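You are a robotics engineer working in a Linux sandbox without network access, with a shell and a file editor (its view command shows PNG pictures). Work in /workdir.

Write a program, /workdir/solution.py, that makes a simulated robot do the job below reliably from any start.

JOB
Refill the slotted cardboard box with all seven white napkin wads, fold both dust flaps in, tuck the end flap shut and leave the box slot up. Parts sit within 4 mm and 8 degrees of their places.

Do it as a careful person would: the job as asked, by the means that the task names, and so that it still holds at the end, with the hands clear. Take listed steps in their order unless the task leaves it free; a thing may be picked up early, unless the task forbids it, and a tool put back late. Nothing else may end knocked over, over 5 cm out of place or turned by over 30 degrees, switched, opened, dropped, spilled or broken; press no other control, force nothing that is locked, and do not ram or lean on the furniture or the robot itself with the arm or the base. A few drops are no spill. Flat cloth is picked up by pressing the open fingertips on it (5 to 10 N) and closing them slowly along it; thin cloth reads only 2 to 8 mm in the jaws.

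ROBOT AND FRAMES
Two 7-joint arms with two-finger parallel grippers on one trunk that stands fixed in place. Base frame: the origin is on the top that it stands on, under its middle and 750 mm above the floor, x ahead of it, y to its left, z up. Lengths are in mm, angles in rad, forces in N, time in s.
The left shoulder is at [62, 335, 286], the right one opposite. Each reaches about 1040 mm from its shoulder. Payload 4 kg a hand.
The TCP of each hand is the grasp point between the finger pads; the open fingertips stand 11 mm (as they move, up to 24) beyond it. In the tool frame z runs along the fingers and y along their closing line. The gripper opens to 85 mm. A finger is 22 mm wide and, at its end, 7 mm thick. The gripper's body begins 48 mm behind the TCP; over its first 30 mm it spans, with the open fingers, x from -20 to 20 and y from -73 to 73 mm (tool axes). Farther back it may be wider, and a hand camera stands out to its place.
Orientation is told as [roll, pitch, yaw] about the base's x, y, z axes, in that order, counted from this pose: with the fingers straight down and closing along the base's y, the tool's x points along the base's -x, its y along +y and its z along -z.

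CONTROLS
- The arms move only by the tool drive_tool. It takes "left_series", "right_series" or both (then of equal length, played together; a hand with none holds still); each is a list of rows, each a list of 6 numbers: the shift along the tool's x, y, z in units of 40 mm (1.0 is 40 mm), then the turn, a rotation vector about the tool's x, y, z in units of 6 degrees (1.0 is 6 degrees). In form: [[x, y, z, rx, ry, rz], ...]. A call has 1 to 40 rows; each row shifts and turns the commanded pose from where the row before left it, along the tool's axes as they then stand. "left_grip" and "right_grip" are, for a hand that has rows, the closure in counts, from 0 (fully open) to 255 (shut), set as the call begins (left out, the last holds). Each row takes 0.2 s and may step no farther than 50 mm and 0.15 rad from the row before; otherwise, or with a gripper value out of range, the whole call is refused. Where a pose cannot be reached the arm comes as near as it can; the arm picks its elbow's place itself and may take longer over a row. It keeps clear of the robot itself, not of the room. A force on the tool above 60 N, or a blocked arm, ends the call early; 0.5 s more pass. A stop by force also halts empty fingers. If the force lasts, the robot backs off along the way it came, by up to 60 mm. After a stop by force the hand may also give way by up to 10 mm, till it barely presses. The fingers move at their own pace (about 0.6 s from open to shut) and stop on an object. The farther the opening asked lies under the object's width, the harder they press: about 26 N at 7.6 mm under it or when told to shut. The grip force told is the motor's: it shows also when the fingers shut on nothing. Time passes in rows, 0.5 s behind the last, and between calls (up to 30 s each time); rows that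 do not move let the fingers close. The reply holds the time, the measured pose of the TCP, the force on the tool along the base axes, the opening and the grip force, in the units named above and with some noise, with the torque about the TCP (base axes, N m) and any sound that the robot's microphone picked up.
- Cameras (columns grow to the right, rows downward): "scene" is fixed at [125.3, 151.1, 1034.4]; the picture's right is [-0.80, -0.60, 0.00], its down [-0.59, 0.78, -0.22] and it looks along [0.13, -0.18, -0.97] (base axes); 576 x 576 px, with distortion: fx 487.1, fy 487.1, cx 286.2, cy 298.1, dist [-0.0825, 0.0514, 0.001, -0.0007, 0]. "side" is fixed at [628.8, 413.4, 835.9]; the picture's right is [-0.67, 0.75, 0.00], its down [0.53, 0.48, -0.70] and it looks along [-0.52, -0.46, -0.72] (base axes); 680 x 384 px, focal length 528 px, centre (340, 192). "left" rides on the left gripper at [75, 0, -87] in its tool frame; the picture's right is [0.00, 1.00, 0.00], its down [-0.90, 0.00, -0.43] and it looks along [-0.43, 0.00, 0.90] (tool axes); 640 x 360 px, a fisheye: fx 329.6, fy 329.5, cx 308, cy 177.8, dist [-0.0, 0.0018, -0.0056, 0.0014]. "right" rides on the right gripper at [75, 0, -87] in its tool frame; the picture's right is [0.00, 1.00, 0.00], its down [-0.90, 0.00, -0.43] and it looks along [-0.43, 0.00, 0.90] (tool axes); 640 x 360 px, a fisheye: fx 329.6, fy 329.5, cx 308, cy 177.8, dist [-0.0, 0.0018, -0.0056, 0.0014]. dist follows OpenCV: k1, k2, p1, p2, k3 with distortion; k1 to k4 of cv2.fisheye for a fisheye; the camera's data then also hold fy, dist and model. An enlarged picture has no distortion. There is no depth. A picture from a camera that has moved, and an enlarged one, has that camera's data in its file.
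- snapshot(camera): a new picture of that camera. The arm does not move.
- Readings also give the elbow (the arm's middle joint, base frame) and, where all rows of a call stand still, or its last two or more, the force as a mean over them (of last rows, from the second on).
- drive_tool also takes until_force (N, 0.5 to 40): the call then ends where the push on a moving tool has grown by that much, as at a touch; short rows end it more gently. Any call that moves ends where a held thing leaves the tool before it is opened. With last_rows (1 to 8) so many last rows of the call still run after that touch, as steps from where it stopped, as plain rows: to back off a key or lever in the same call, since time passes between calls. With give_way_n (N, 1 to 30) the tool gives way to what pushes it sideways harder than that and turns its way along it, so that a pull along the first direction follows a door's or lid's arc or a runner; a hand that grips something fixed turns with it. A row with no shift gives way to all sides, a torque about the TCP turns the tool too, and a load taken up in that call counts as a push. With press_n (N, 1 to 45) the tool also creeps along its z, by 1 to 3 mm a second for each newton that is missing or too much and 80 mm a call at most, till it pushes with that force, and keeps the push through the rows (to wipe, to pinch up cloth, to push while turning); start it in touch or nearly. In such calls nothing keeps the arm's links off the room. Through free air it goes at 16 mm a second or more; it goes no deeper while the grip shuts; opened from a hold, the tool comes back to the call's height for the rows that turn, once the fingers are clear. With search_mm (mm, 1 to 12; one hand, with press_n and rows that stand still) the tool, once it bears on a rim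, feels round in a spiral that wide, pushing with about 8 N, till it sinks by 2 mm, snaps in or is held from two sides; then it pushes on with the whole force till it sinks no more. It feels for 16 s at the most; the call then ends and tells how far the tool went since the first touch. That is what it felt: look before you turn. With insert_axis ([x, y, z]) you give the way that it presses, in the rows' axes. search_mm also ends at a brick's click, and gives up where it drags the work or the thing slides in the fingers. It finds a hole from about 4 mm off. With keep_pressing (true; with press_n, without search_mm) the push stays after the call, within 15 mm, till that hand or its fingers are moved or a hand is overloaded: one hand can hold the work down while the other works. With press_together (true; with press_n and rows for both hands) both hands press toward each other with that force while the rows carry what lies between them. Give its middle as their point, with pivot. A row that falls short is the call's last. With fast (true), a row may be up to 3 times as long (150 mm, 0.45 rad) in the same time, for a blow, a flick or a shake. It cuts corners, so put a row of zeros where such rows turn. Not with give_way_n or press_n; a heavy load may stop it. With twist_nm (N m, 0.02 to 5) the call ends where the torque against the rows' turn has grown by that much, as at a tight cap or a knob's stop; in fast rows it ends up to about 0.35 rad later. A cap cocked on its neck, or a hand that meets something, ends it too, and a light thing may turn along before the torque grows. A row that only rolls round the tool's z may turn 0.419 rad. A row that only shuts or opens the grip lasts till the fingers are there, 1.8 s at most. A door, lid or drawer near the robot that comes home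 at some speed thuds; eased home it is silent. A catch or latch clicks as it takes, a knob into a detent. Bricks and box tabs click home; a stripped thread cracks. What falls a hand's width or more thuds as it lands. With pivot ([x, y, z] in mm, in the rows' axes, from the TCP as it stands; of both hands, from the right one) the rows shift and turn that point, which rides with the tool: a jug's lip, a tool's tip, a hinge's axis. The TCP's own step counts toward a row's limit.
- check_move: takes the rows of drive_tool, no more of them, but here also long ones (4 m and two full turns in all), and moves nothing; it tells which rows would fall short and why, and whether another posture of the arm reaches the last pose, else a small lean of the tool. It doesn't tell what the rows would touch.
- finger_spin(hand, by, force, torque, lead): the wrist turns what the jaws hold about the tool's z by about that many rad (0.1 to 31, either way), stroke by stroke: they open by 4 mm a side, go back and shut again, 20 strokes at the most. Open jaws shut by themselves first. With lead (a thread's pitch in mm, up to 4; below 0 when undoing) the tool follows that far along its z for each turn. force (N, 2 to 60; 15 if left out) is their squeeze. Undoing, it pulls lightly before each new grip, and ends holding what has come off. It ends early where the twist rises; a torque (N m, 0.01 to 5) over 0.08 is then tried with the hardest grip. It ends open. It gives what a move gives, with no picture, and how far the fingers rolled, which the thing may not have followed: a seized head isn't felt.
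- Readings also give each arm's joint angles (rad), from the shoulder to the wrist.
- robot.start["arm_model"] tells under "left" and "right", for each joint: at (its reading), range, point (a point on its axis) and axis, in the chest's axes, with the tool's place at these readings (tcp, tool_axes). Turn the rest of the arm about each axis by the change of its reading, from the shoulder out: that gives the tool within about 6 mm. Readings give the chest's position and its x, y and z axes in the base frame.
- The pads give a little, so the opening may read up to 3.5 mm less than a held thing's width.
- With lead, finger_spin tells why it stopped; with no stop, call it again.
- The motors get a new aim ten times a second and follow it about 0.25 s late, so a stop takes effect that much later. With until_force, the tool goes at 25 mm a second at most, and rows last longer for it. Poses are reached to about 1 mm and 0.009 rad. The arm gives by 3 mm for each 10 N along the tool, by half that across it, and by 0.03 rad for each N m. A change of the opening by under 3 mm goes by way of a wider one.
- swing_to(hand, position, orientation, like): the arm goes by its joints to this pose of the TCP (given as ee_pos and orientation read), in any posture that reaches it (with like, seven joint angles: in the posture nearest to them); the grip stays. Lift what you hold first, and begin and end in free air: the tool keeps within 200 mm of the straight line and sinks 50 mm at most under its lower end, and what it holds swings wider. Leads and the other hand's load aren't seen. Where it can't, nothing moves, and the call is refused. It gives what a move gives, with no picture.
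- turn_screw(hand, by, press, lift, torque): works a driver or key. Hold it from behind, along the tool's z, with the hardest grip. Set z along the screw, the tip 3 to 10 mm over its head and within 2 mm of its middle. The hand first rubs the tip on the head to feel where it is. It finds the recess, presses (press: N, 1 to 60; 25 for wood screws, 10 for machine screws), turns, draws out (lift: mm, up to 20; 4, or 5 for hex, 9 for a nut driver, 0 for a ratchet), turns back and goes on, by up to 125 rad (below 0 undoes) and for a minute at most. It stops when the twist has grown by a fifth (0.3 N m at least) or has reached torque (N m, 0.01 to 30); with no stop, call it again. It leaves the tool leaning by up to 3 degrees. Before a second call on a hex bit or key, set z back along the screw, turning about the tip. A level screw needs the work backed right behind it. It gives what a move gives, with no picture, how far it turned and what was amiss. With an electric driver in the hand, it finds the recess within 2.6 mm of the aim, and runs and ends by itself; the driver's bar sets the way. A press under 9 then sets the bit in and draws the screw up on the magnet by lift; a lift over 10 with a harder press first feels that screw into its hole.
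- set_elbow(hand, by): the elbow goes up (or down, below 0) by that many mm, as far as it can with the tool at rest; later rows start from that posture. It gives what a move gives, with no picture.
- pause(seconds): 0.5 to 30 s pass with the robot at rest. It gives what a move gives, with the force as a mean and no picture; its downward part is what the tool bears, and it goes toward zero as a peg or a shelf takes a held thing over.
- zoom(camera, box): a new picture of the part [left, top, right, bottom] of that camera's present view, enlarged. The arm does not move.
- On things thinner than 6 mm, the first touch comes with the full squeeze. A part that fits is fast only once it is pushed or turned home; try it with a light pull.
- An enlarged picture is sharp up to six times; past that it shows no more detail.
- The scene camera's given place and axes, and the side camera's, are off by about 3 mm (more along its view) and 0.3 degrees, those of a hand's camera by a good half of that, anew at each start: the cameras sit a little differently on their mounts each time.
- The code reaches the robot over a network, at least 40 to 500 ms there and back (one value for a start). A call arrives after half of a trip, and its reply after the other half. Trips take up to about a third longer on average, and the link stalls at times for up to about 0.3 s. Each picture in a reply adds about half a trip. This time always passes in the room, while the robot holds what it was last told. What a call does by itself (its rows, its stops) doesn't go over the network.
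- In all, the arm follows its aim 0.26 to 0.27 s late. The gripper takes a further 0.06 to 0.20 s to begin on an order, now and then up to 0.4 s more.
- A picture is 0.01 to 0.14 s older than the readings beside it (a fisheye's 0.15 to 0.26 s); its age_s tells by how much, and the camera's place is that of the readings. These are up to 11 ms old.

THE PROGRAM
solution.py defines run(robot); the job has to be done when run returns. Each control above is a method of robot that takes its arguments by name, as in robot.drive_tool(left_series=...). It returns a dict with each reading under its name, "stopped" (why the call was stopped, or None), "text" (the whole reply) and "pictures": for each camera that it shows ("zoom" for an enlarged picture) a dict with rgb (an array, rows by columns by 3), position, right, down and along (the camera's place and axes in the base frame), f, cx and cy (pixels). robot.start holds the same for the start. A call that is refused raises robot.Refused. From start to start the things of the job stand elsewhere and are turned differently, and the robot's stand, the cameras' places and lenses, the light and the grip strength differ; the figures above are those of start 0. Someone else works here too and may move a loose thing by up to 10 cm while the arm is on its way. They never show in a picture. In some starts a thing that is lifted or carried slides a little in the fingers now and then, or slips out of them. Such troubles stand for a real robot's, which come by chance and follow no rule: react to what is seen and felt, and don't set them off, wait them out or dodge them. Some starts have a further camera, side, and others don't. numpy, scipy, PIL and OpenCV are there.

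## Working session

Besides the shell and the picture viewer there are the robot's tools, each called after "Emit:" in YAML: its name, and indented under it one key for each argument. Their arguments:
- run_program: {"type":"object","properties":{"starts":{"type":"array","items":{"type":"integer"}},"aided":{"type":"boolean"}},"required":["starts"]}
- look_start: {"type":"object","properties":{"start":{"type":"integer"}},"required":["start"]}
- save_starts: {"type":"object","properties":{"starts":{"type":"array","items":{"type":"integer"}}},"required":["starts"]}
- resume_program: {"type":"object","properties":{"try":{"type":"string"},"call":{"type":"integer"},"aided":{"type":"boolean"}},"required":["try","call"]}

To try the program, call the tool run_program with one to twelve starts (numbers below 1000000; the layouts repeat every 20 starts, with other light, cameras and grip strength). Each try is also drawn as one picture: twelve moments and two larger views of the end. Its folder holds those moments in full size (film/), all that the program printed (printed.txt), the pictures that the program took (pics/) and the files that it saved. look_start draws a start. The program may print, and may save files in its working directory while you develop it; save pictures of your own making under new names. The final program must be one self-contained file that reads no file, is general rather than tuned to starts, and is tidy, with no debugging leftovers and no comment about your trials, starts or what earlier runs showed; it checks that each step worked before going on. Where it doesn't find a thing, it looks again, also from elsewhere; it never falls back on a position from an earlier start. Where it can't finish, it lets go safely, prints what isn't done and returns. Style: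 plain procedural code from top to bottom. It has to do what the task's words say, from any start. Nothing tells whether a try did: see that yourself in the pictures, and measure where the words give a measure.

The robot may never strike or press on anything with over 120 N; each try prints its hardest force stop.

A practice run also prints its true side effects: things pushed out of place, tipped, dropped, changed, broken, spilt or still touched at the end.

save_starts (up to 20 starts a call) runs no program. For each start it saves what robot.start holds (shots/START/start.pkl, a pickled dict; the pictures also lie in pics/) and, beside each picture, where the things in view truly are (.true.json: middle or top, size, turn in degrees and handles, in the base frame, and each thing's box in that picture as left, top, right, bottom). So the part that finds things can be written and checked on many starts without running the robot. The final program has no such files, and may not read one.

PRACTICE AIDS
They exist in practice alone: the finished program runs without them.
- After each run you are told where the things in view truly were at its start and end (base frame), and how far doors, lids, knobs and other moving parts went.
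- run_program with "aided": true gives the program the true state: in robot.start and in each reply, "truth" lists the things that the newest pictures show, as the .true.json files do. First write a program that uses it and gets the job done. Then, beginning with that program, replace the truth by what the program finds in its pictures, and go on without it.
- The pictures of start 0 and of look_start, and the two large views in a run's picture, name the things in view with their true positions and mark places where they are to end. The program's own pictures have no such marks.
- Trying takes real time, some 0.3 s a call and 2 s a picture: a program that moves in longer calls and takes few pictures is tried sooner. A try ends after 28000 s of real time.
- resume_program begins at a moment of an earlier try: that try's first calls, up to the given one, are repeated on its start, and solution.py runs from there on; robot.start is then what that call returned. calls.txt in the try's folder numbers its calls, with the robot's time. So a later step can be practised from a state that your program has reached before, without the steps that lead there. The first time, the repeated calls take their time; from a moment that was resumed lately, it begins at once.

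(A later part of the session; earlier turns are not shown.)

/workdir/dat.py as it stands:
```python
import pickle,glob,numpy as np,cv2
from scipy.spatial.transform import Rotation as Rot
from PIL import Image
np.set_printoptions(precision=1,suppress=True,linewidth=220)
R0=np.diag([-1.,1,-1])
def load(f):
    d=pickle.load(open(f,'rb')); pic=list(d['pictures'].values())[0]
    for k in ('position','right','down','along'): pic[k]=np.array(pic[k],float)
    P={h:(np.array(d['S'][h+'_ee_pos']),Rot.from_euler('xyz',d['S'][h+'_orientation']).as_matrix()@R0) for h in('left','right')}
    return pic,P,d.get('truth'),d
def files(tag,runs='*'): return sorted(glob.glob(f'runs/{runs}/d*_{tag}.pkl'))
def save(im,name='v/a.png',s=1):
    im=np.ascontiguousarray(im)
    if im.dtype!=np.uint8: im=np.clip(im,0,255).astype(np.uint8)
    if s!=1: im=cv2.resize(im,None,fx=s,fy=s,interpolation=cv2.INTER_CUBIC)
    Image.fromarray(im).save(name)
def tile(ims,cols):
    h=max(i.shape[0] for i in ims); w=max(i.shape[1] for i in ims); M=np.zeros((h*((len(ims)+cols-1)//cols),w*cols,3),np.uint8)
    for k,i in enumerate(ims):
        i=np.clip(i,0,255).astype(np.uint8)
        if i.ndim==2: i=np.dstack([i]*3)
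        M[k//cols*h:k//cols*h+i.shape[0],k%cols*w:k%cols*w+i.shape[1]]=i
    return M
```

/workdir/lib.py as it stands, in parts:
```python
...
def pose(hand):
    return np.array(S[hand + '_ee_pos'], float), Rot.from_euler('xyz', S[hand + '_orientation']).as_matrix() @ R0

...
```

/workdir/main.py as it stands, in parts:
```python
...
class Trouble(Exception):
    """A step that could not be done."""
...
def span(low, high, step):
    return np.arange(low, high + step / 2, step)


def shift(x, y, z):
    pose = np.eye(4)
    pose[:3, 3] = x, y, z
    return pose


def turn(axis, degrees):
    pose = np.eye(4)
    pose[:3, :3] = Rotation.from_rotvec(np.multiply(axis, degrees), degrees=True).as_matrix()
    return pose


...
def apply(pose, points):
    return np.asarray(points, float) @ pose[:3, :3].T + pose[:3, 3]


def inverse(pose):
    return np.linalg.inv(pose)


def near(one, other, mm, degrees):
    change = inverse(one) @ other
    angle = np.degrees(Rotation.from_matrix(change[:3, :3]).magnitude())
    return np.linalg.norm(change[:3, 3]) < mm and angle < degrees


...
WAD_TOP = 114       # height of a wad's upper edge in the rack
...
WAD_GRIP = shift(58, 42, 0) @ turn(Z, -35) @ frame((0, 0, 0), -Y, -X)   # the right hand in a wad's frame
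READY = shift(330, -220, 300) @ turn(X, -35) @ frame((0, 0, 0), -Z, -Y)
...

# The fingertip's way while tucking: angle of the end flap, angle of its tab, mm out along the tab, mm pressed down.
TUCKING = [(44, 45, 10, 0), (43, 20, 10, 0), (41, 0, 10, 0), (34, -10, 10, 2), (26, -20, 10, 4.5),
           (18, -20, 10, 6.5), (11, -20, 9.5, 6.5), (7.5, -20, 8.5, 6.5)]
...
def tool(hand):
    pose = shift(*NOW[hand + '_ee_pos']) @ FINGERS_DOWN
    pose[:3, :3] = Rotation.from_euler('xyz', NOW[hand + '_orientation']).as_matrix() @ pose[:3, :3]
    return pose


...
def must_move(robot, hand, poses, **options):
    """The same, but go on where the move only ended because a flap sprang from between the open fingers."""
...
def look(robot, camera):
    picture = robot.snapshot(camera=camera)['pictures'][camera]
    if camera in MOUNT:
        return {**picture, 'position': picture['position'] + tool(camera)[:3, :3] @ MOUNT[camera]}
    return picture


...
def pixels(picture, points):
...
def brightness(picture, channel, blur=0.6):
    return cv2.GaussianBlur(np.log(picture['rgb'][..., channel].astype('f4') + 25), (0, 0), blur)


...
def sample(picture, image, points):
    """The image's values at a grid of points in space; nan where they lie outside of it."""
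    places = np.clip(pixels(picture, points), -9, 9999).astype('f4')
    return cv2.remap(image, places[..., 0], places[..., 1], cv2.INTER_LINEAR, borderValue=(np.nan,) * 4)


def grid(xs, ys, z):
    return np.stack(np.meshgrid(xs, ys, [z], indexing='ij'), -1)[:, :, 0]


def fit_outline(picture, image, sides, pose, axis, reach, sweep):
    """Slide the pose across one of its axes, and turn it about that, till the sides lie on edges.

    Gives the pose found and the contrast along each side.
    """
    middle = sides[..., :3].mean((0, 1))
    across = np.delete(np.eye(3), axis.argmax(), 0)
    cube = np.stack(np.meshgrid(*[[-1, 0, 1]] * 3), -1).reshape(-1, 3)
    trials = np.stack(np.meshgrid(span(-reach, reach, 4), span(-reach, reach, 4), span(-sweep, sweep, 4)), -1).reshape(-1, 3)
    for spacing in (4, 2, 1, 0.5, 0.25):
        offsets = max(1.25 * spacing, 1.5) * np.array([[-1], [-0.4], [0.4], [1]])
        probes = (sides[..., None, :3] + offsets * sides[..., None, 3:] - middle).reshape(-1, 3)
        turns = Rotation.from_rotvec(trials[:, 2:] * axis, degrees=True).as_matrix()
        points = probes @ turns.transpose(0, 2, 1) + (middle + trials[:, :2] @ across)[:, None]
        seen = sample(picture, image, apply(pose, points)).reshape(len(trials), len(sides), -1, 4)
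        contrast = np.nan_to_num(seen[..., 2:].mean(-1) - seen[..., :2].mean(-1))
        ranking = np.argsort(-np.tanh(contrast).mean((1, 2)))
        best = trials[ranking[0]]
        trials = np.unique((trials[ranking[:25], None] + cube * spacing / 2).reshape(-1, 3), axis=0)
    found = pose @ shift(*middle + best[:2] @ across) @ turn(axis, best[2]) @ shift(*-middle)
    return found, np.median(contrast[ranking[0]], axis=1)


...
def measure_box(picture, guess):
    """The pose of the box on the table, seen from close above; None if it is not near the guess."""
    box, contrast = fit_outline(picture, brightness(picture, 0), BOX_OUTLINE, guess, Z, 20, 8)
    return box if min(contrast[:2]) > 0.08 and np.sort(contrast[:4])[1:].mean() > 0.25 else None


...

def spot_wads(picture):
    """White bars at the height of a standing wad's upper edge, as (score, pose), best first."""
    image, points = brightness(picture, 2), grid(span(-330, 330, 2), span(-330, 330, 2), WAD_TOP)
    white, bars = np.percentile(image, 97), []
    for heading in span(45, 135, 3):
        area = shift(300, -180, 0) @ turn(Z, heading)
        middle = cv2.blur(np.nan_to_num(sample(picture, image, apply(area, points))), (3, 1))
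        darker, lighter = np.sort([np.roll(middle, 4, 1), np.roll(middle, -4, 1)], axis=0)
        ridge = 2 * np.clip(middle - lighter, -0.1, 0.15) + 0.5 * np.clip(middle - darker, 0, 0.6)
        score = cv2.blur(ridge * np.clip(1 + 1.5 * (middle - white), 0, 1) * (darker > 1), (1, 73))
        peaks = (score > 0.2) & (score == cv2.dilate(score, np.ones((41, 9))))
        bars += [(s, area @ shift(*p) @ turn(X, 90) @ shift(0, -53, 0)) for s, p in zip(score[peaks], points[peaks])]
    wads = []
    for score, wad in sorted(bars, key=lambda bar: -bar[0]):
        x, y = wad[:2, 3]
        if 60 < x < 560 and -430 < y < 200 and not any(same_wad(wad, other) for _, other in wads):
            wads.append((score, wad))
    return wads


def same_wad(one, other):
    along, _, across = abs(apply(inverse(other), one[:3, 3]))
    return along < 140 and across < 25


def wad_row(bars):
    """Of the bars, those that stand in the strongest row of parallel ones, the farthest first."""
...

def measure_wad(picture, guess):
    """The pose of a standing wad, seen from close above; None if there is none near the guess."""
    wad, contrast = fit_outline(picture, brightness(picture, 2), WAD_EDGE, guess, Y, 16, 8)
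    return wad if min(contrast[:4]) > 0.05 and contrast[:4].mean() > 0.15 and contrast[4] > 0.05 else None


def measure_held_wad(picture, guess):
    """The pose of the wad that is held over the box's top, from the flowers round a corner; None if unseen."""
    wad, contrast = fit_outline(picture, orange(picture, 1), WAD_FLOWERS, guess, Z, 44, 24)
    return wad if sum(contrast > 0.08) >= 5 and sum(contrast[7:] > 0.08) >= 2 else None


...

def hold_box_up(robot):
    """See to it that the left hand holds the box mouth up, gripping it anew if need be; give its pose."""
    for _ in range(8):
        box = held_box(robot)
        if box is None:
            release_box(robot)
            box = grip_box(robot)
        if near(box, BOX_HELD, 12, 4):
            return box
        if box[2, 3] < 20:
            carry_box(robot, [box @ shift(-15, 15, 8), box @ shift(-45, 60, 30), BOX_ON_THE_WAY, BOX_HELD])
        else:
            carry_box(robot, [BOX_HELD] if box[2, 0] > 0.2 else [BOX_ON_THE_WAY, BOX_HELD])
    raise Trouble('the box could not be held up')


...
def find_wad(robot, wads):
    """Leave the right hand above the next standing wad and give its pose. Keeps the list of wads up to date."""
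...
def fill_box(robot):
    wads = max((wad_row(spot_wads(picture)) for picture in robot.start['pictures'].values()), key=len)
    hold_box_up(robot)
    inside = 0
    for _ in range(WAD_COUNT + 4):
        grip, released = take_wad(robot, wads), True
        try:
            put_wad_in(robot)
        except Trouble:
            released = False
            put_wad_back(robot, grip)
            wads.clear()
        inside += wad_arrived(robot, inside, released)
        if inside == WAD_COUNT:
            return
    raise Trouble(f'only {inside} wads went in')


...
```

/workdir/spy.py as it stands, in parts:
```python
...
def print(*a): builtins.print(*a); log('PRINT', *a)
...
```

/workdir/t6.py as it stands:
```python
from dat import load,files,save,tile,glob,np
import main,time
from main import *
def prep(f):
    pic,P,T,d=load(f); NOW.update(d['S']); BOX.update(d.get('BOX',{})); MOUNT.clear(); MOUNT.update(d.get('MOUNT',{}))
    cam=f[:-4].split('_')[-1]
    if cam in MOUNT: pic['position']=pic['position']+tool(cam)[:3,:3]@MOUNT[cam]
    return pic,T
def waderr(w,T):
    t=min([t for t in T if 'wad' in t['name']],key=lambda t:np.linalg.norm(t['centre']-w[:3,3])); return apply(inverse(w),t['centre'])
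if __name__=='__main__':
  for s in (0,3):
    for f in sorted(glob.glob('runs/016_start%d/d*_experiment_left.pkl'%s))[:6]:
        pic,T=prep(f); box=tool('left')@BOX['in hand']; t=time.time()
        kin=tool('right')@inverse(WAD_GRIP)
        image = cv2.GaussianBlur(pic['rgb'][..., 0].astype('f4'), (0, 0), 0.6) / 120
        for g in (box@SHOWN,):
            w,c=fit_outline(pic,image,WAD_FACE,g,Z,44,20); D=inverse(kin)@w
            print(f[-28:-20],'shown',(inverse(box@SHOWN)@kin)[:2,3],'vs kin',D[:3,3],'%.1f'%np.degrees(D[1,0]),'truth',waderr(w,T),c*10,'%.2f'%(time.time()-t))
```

```bash
cd /workdir; ls runs/021_start15/*.pkl | xargs -n1 basename | tr '\n' ' '; cat > t10.py <<'E'
from t6 import *
ims=[]
for f in sorted(glob.glob('runs/021_start15/d*find_wad_*.pkl')):
    pic,T=prep(f); im=pic['rgb'].copy()
    bars=spot_wads(pic)
    print(f[17:],tool('right')[:3,3],[(round(t['centre'][0]),round(t['centre'][1]),t['yaw']) for t in T if 'wad' in t['name']][:2],[('%.2f'%s,round(w[0,3]),round(w[1,3]),round(np.degrees(np.arctan2(w[1,0],w[0,0])))) for s,w in bars][:7])
    for s,w in bars:
        p=pixels(pic,apply(w,[(-74,53,0),(74,53,0)])).astype(int); cv2.line(im,tuple(p[0]),tuple(p[1]),(255,0,0),1)
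    cv2.putText(im,f[17:],(5,15),0,0.5,(0,255,0),1); ims.append(cv2.resize(im,None,fx=.7*640/im.shape[1],fy=.7*360/im.shape[0]))
save(tile(ims,4))
E
python3 t10.py; sed -n '/^def find_wad/,/^def holds_wad/p' main.py
```

```text
d001_find_box_scene.pkl d002_find_box_side.pkl d003_find_box_left.pkl d005_find_box_left.pkl d006_calibrate_camera_left.pkl d008_calibrate_camera_left.pkl d010_calibrate_camera_left.pkl d013_find_box_left.pkl d016_grip_box_left.pkl d018_held_box_left.pkl d022_find_wad_right.pkl d027_held_box_left.pkl d031_check_grip_left.pkl d033_check_grip_left.pkl d035_check_grip_left.pkl d040_held_box_left.pkl d041_wad_arrived_left.pkl d044_find_wad_right.pkl d046_find_wad_right.pkl d048_find_wad_right.pkl d050_find_wad_right.pkl d052_find_wad_right.pkl d054_find_wad_right.pkl d056_find_wad_right.pkl d058_find_wad_scene.pkl d059_find_wad_side.pkl d060_find_wad_right.pkl d062_find_wad_right.pkl d064_find_wad_scene.pkl d065_find_wad_side.pkl d066_find_wad_right.pkl d068_let_go_left.pkl d069_let_go_right.pkl d070_let_go_scene.pkl d073_held_box_left.pkl d022_find_wad_right.pkl [ 424.9 -232.   178.3] [(400, -298, 70.0), (361, -283, 70.0)] [('0.58', 401, -296, 69), ('0.56', 361, -285, 69), ('0.55', 166, -210, 69), ('0.55', 324, -268, 69), ('0.50', 285, -253, 69), ('0.45', 245, -240, 69), ('0.43', 206, -225, 69)]
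d044_find_wad_right.pkl [ 384.5 -221.3  178. ] [(279, 207, -128.0), (338, -237, 81.0)] [('0.60', 134, -204, 81), ('0.54', 297, -238, 81), ('0.52', 257, -224, 81), ('0.49', 215, -217, 81), ('0.48', 174, -211, 81), ('0.43', 333, -264, 81)]
d046_find_wad_right.pkl [ 343.8 -197.2  177.9] [(279, 207, -128.0), (338, -237, 81.0)] [('0.59', 132, -202, 81), ('0.58', 340, -237, 81), ('0.52', 254, -238, 81), ('0.51', 215, -215, 81), ('0.48', 174, -209, 81), ('0.46', 292, -258, 81)]
d048_find_wad_right.pkl [ 301.8 -189.9  178. ] [(279, 207, -128.0), (338, -237, 81.0)] [('0.60', 132, -202, 81), ('0.58', 296, -230, 81), ('0.52', 213, -231, 81), ('0.51', 174, -209, 81), ('0.45', 250, -255, 81), ('0.44', 333, -266, 81)]
d050_find_wad_right.pkl [ 260.3 -188.3  178. ] [(279, 207, -128.0), (338, -237, 81.0)] [('0.60', 132, -202, 81), ('0.58', 255, -223, 81), ('0.51', 171, -228, 81), ('0.50', 335, -254, 81), ('0.44', 208, -250, 81), ('0.42', 290, -268, 81)]
d052_find_wad_right.pkl [ 218.7 -183.3  177.8] [(279, 207, -128.0), (338, -237, 81.0)] [('0.59', 213, -217, 81), ('0.58', 338, -237, 81), ('0.52', 127, -222, 81), ('0.51', 293, -248, 81), ('0.43', 166, -246, 81), ('0.42', 249, -261, 81), ('0.20', 392, -294, 90)]
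d054_find_wad_right.pkl [ 177.2 -178.3  179. ] [(279, 207, -128.0), (338, -237, 81.0)] [('0.58', 172, -210, 81), ('0.58', 296, -230, 81), ('0.56', 338, -237, 81), ('0.50', 251, -245, 81), ('0.44', 127, -240, 84), ('0.41', 207, -258, 81)]
d056_find_wad_right.pkl [ 133.8 -173.4  178.2] [(279, 207, -128.0), (338, -237, 81.0)] [('0.59', 255, -223, 81), ('0.59', 131, -202, 81), ('0.58', 296, -230, 81), ('0.57', 338, -237, 81), ('0.53', 211, -233, 81), ('0.43', 166, -246, 81)]
d058_find_wad_scene.pkl [ 332.2 -127.7  329.6] [(279, 207, -128.0), (338, -237, 81.0)] [('0.60', 338, -237, 81), ('0.59', 255, -223, 81), ('0.44', 290, -268, 81), ('0.44', 210, -237, 81), ('0.32', 532, -302, 87), ('0.25', 490, -256, 90), ('0.25', 161, -275, 81)]
d059_find_wad_side.pkl [ 332.2 -127.7  329.6] [(279, 207, -128.0), (338, -237, 81.0)] [('0.60', 336, -232, 81), ('0.60', 295, -226, 81), ('0.60', 254, -217, 81), ('0.60', 210, -210, 81), ('0.60', 129, -196, 81), ('0.60', 169, -204, 81), ('0.25', 478, -276, 90)]
d060_find_wad_right.pkl [ 332.2 -127.7  329.6] [(279, 207, -128.0), (338, -237, 81.0)] [('0.60', 296, -230, 81), ('0.60', 255, -223, 81), ('0.60', 338, -237, 81), ('0.60', 132, -204, 81), ('0.60', 213, -217, 81), ('0.57', 172, -210, 81)]
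d062_find_wad_right.pkl [ 534.1 -235.1  176.2] [(279, 207, -128.0), (338, -237, 81.0)] [('0.49', 340, -237, 81), ('0.45', 298, -230, 81), ('0.38', 266, -180, 84), ('0.22', 228, -323, 66)]
d064_find_wad_scene.pkl [ 220.7 -220.   329.5] [(279, 207, -128.0), (338, -237, 81.0)] [('0.59', 338, -237, 81), ('0.59', 296, -230, 81), ('0.58', 255, -223, 81), ('0.33', 532, -302, 87), ('0.30', 201, 188, 135), ('0.28', 213, -217, 81), ('0.25', 490, -254, 90)]
d065_find_wad_side.pkl [ 220.7 -220.   329.5] [(279, 207, -128.0), (338, -237, 81.0)] [('0.60', 336, -232, 81), ('0.60', 295, -226, 81), ('0.60', 254, -217, 81), ('0.60', 210, -210, 81), ('0.60', 129, -197, 81), ('0.59', 169, -202, 81), ('0.26', 478, -276, 90)]
d066_find_wad_right.pkl [ 220.7 -220.   329.5] [(279, 207, -128.0), (338, -237, 81.0)] [('0.60', 338, -237, 81), ('0.52', 296, -234, 81), ('0.42', 165, -252, 81), ('0.41', 127, -235, 78), ('0.29', 78, -368, 45), ('0.29', 207, -265, 84), ('0.25', 257, -226, 78)]
def find_wad(robot, wads):
    """Leave the right hand above the next standing wad and give its pose. Keeps the list of wads up to date."""
    lookouts = [shift(0, 90, 30), shift(-110, 0, 30), shift(110, 0, 30), shift(0, -80, 30)]
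    misses = []
    for _ in range(14):
        if not wads:
            if not lookouts:
                break
            must_move(robot, 'right', [lookouts.pop(0) @ READY], gap=0, rest=2)
            rows = [wad_row([bar for bar in spot_wads(picture) if not any(same_wad(bar[1], miss) for miss in misses)])
                    for picture in look_around(robot, 'right')]
            wads[:] = max(rows, key=len)
            continue
        guess = wads[0]
        hover = guess @ shift(10, 75, 0) @ WAD_GRIP
        way = [hover] if near(hover, tool('right'), 100, 30) else [shift(0, 0, 40) @ hover, hover]
        must_move(robot, 'right', way, gap=24, rest=2)
        picture = look(robot, 'right')
        wad = measure_wad(picture, guess)
        if wad is None:
            misses.append(guess)
            wads[:] = wad_row([bar for bar in spot_wads(picture) if not any(same_wad(bar[1], miss) for miss in misses)])
        elif abs(apply(inverse(guess), wad[:3, 3])[2]) < 5 and near(wad, guess, 12, 3):
            del wads[0]
            wads[:] = [wad @ inverse(guess) @ other for other in wads]
            return wad
        else:
            wads[:] = [wad @ inverse(guess) @ other for other in wads]
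    raise Trouble('no further wad was found standing in the rack')


def holds_wad():
```

View /workdir/v/a.png

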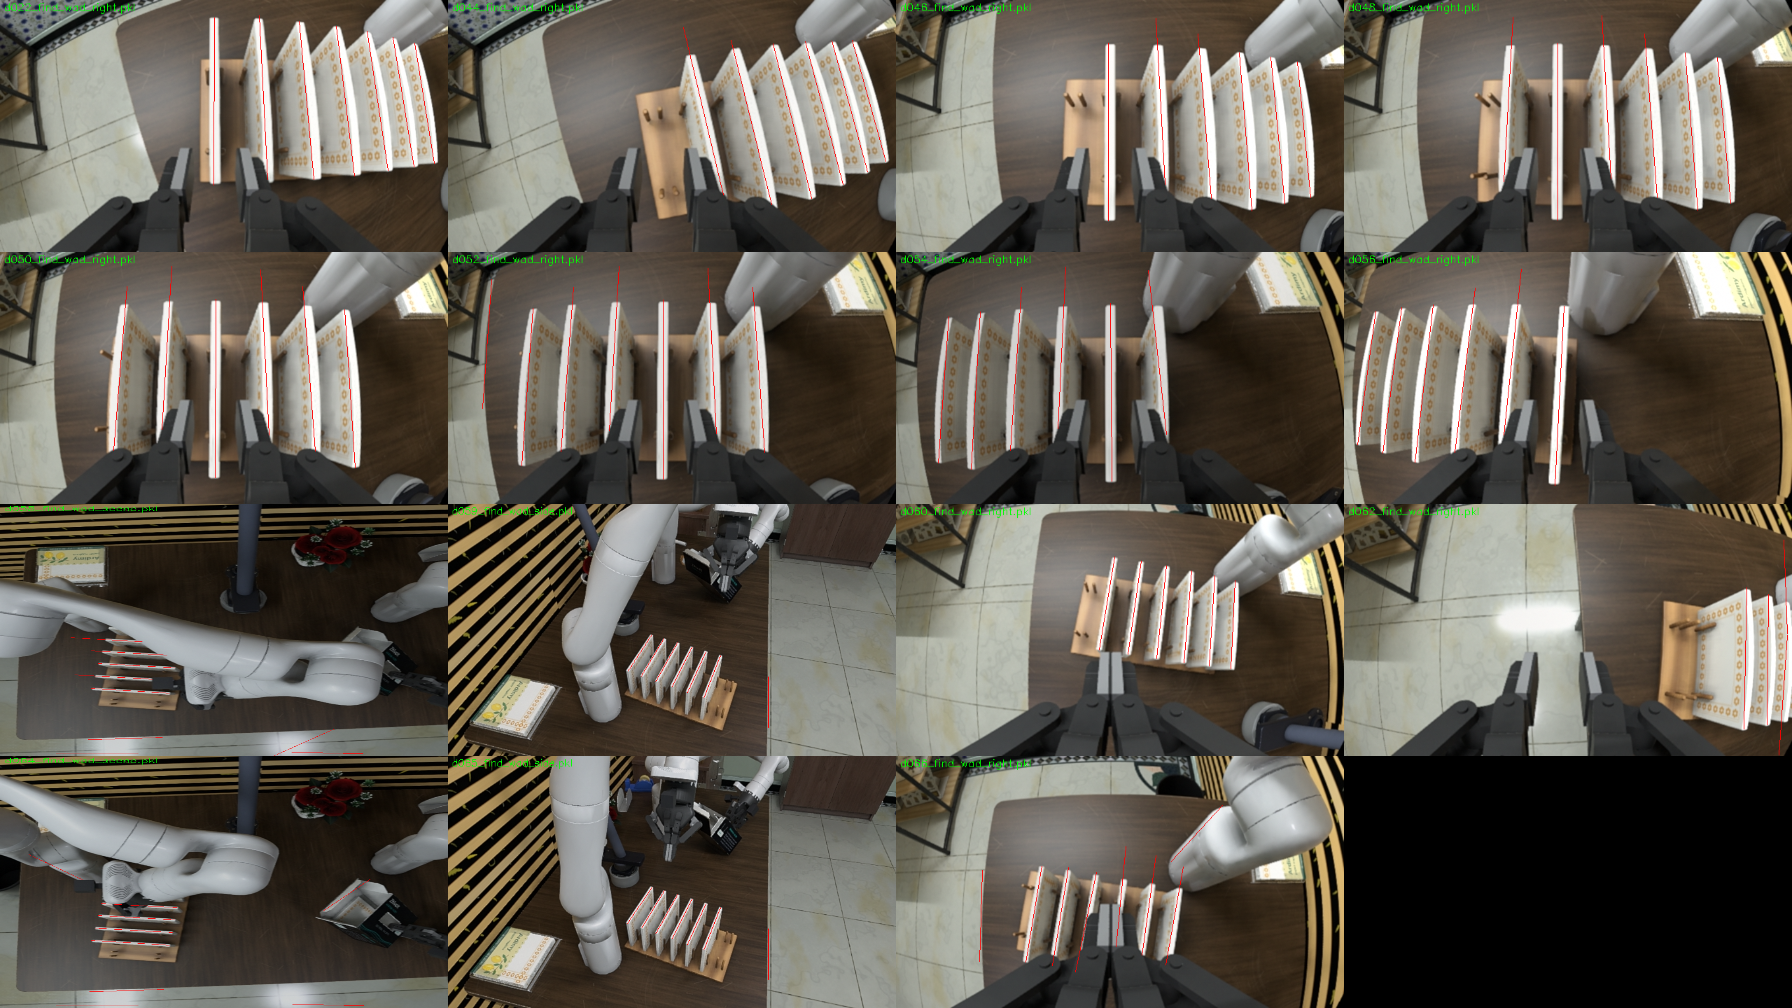

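```bash
cd /workdir && python3 - <<'E'
s=open('main.py').read()
def rep(a,b):
    global s
    assert s.count(a)==1,(s.count(a),a)
    s=s.replace(a,b)
def between(a,b,new):
    global s
    i=s.index(a); j=s.index(b,i) if b else len(s)
    s=s[:i]+new+s[j:]
rep("def fit_outline(picture, image, sides, pose, axis, reach, sweep):","def fit_outline(picture, image, sides, pose, axis, reach):")
rep('''    Gives the pose found and the contrast along each side.
''','''    The reach limits the two slides and the turn. Gives the pose found and the contrast along each side.
''')
rep("np.stack(np.meshgrid(span(-reach, reach, 4), span(-reach, reach, 4), span(-sweep, sweep, 4)), -1).reshape(-1, 3)","np.stack(np.meshgrid(*[span(-limit, limit, 4) for limit in reach]), -1).reshape(-1, 3)")
rep("BOX_OUTLINE, guess, Z, 20, 8)","BOX_OUTLINE, guess, Z, (20, 20, 8))")
rep("WAD_EDGE, guess, Y, 16, 8)","WAD_EDGE, guess, Y, (44, 16, 12))")
rep("WAD_FLOWERS, guess, Z, 44, 24)","WAD_FLOWERS, guess, Z, (44, 44, 24))")
between('def spot_wads','def measure_wad','''def spot_wads(picture):
    """The poses of the wads that stand in the rack, seen as white bars; the farthest first."""
    image, points = brightness(picture, 2), grid(span(-330, 330, 2), span(-330, 330, 2), WAD_TOP)
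    white, bars = np.percentile(image, 97), []
    for heading in span(45, 135, 3):
        area = shift(300, -180, 0) @ turn(Z, heading)
        middle = cv2.blur(np.nan_to_num(sample(picture, image, apply(area, points))), (3, 1))
        darker, lighter = np.sort([np.roll(middle, 4, 1), np.roll(middle, -4, 1)], axis=0)
        ridge = 2 * np.clip(middle - lighter, -0.1, 0.15) + 0.5 * np.clip(middle - darker, 0, 0.6)
        score = cv2.blur(ridge * np.clip(1 + 1.5 * (middle - white), 0, 1) * (darker > 1), (1, 73))
        peaks = (score > 0.36) & (score == cv2.dilate(score, np.ones((41, 9))))
        bars += [(s, area @ shift(*p) @ turn(X, 90) @ shift(0, -53, 0)) for s, p in zip(score[peaks], points[peaks])]
    wads = []
    for _, wad in sorted(bars, key=lambda bar: -bar[0]):
        x, y = wad[:2, 3]
        if 20 < x < 560 and -430 < y < 0 and not any(same_wad(wad, other) for other in wads):
            wads.append(wad)
    return sorted(wads, key=lambda wad: -wad[0, 3])


def same_wad(one, other):
    along, _, across = abs(apply(inverse(other), one[:3, 3]))
    return along < 140 and across < 25


''')
between('def find_wad','def holds_wad','''def find_wad(robot, wads):
    """Leave the right hand above the next standing wad and give its pose. Keeps the list of wads up to date."""
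    for lookout in [None] + WAD_LOOKOUTS * 2:
        if lookout is not None:
            must_move(robot, 'right', [shift(0, 0, 40) @ tool('right'), shift(*lookout) @ READY], gap=0, rest=2)
            wads[:] = spot_wads(look(robot, 'right'))
        for _ in range(6):
            if not wads:
                break
            guess = wads[0]
            hover = guess @ shift(10, 75, 0) @ WAD_GRIP
            way = [hover] if near(hover, tool('right'), 100, 30) else [shift(0, 0, 40) @ hover, hover]
            must_move(robot, 'right', way, gap=24, rest=2)
            wad = measure_wad(look(robot, 'right'), guess)
            if wad is None:
                wads[:] = [] if lookout is None else wads[1:]
                continue
            wads[:] = [wad @ inverse(guess) @ other for other in wads]
            if near(wad, guess, 12, 3) and abs(apply(inverse(guess), wad[:3, 3])[2]) < 5:
                return wads.pop(0)
    raise Trouble('no further wad was found standing in the rack')


''')
rep('''
# The fingertip's way''','''WAD_LOOKOUTS = [(-20, 90, 30), (-120, 60, 30), (100, 60, 30), (0, -30, 30)]    # from the ready pose

# The fingertip's way''')
rep('''    wads = max((wad_row(spot_wads(picture)) for picture in robot.start['pictures'].values()), key=len)
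    hold_box_up(robot)
    inside = 0
''','''    hold_box_up(robot)
    wads, inside = [], 0
''')
open('main.py','w').write(s)
E
cat > t10.py <<'E'
from t6 import *
import inspect,main
src=inspect.getsource(spot_wads).replace('score > 0.36','score > 0.2').replace("wads.append(wad)","wads.append(wad); SC.append(_)").replace("return sorted(wads, key=lambda wad: -wad[0, 3])","return wads")
SC=[]; exec(src)
for d in sorted(glob.glob('runs/01[78]_start*')):
    fs=sorted(glob.glob(d+'/d*find_wad_right.pkl')); out=[]
    for f in fs[:1]+fs[-1:]:
        pic,T=prep(f); SC.clear(); W=spot_wads(pic)
        ok=[np.abs(waderr(w,T)[2])<6 and np.abs(waderr(w,T)[0])<45 for w in W]
        out.append(' '.join(('%d' if o else '(%d)')%(100*s) for s,o in zip(SC,ok)))
    print(d[5:],' | '.join(out))
for f in sorted(glob.glob('runs/021_start15/d*find_wad_right.pkl'))[:8]:
    pic,T=prep(f); g=tool('right')@inverse(shift(10,75,0)@WAD_GRIP); t=time.time(); w=measure_wad(pic,g); print(waderr(g,T),None if w is None else waderr(w,T),'%.2f'%(time.time()-t))
E
python3 t10.py
```

```text
017_start1 
017_start2 57 56 50 46 45 36 32 | 59 (27)
017_start3 59 54 54 (46) 45 38 32 (22) | 58 (27)
017_start4 59 58 57 53 51 47 44 | 59 57 54 53
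017_start5 59 58 55 55 54 53 52 | 59 58 58 55 54 52
017_start6 57 55 50 40 30 27 25 (22) | 59 (36) (28)
018_start10 59 59 58 53 53 51 49 | 60 (24)
018_start11 59 58 54 53 45 37 37 (21) | 60 (29)
018_start12 
018_start13 58 57 57 53 (52) 49 45 | 58 57 57 53 (52) 49 45
018_start14 57 57 56 52 46 44 42 | 59 (39) (23)
018_start15 57 56 56 55 49 44 44 | 59 58 56
018_start16 58 54 51 (49) 46 (42) (38) (23) | 58 54 51 (49) 46 (42) (38) (23)
018_start17 57 57 54 54 48 46 45 (22) | 60 (24)
018_start7 59 59 56 49 47 44 40 (20) | 59 (27) (22)
018_start8 59 59 (54) 53 46 42 41 (23) | 60 (25)
[-2.2 -0.5  0.3] [-1.2 -0.5 -0.5] 0.08
[ 36.7   0.2 -38.6] None 0.07
[28.   0.   0.2] [-0.7  0.  -0.8] 0.06
[26.8 -0.1  1.6] [-1.  -0.1 -0.1] 0.06
[32.2 -0.1 -0.1] [-1.1 -0.1 -0.4] 0.06
[33.1  0.4 -0.7] [-0.9  0.4 -0.9] 0.06
[36.4 -1.1  0.1] [-0.6 -1.1 -0.4] 0.06
[36.5 -0.  -0.6] [-1.6 -0.  -0.8] 0.06
```

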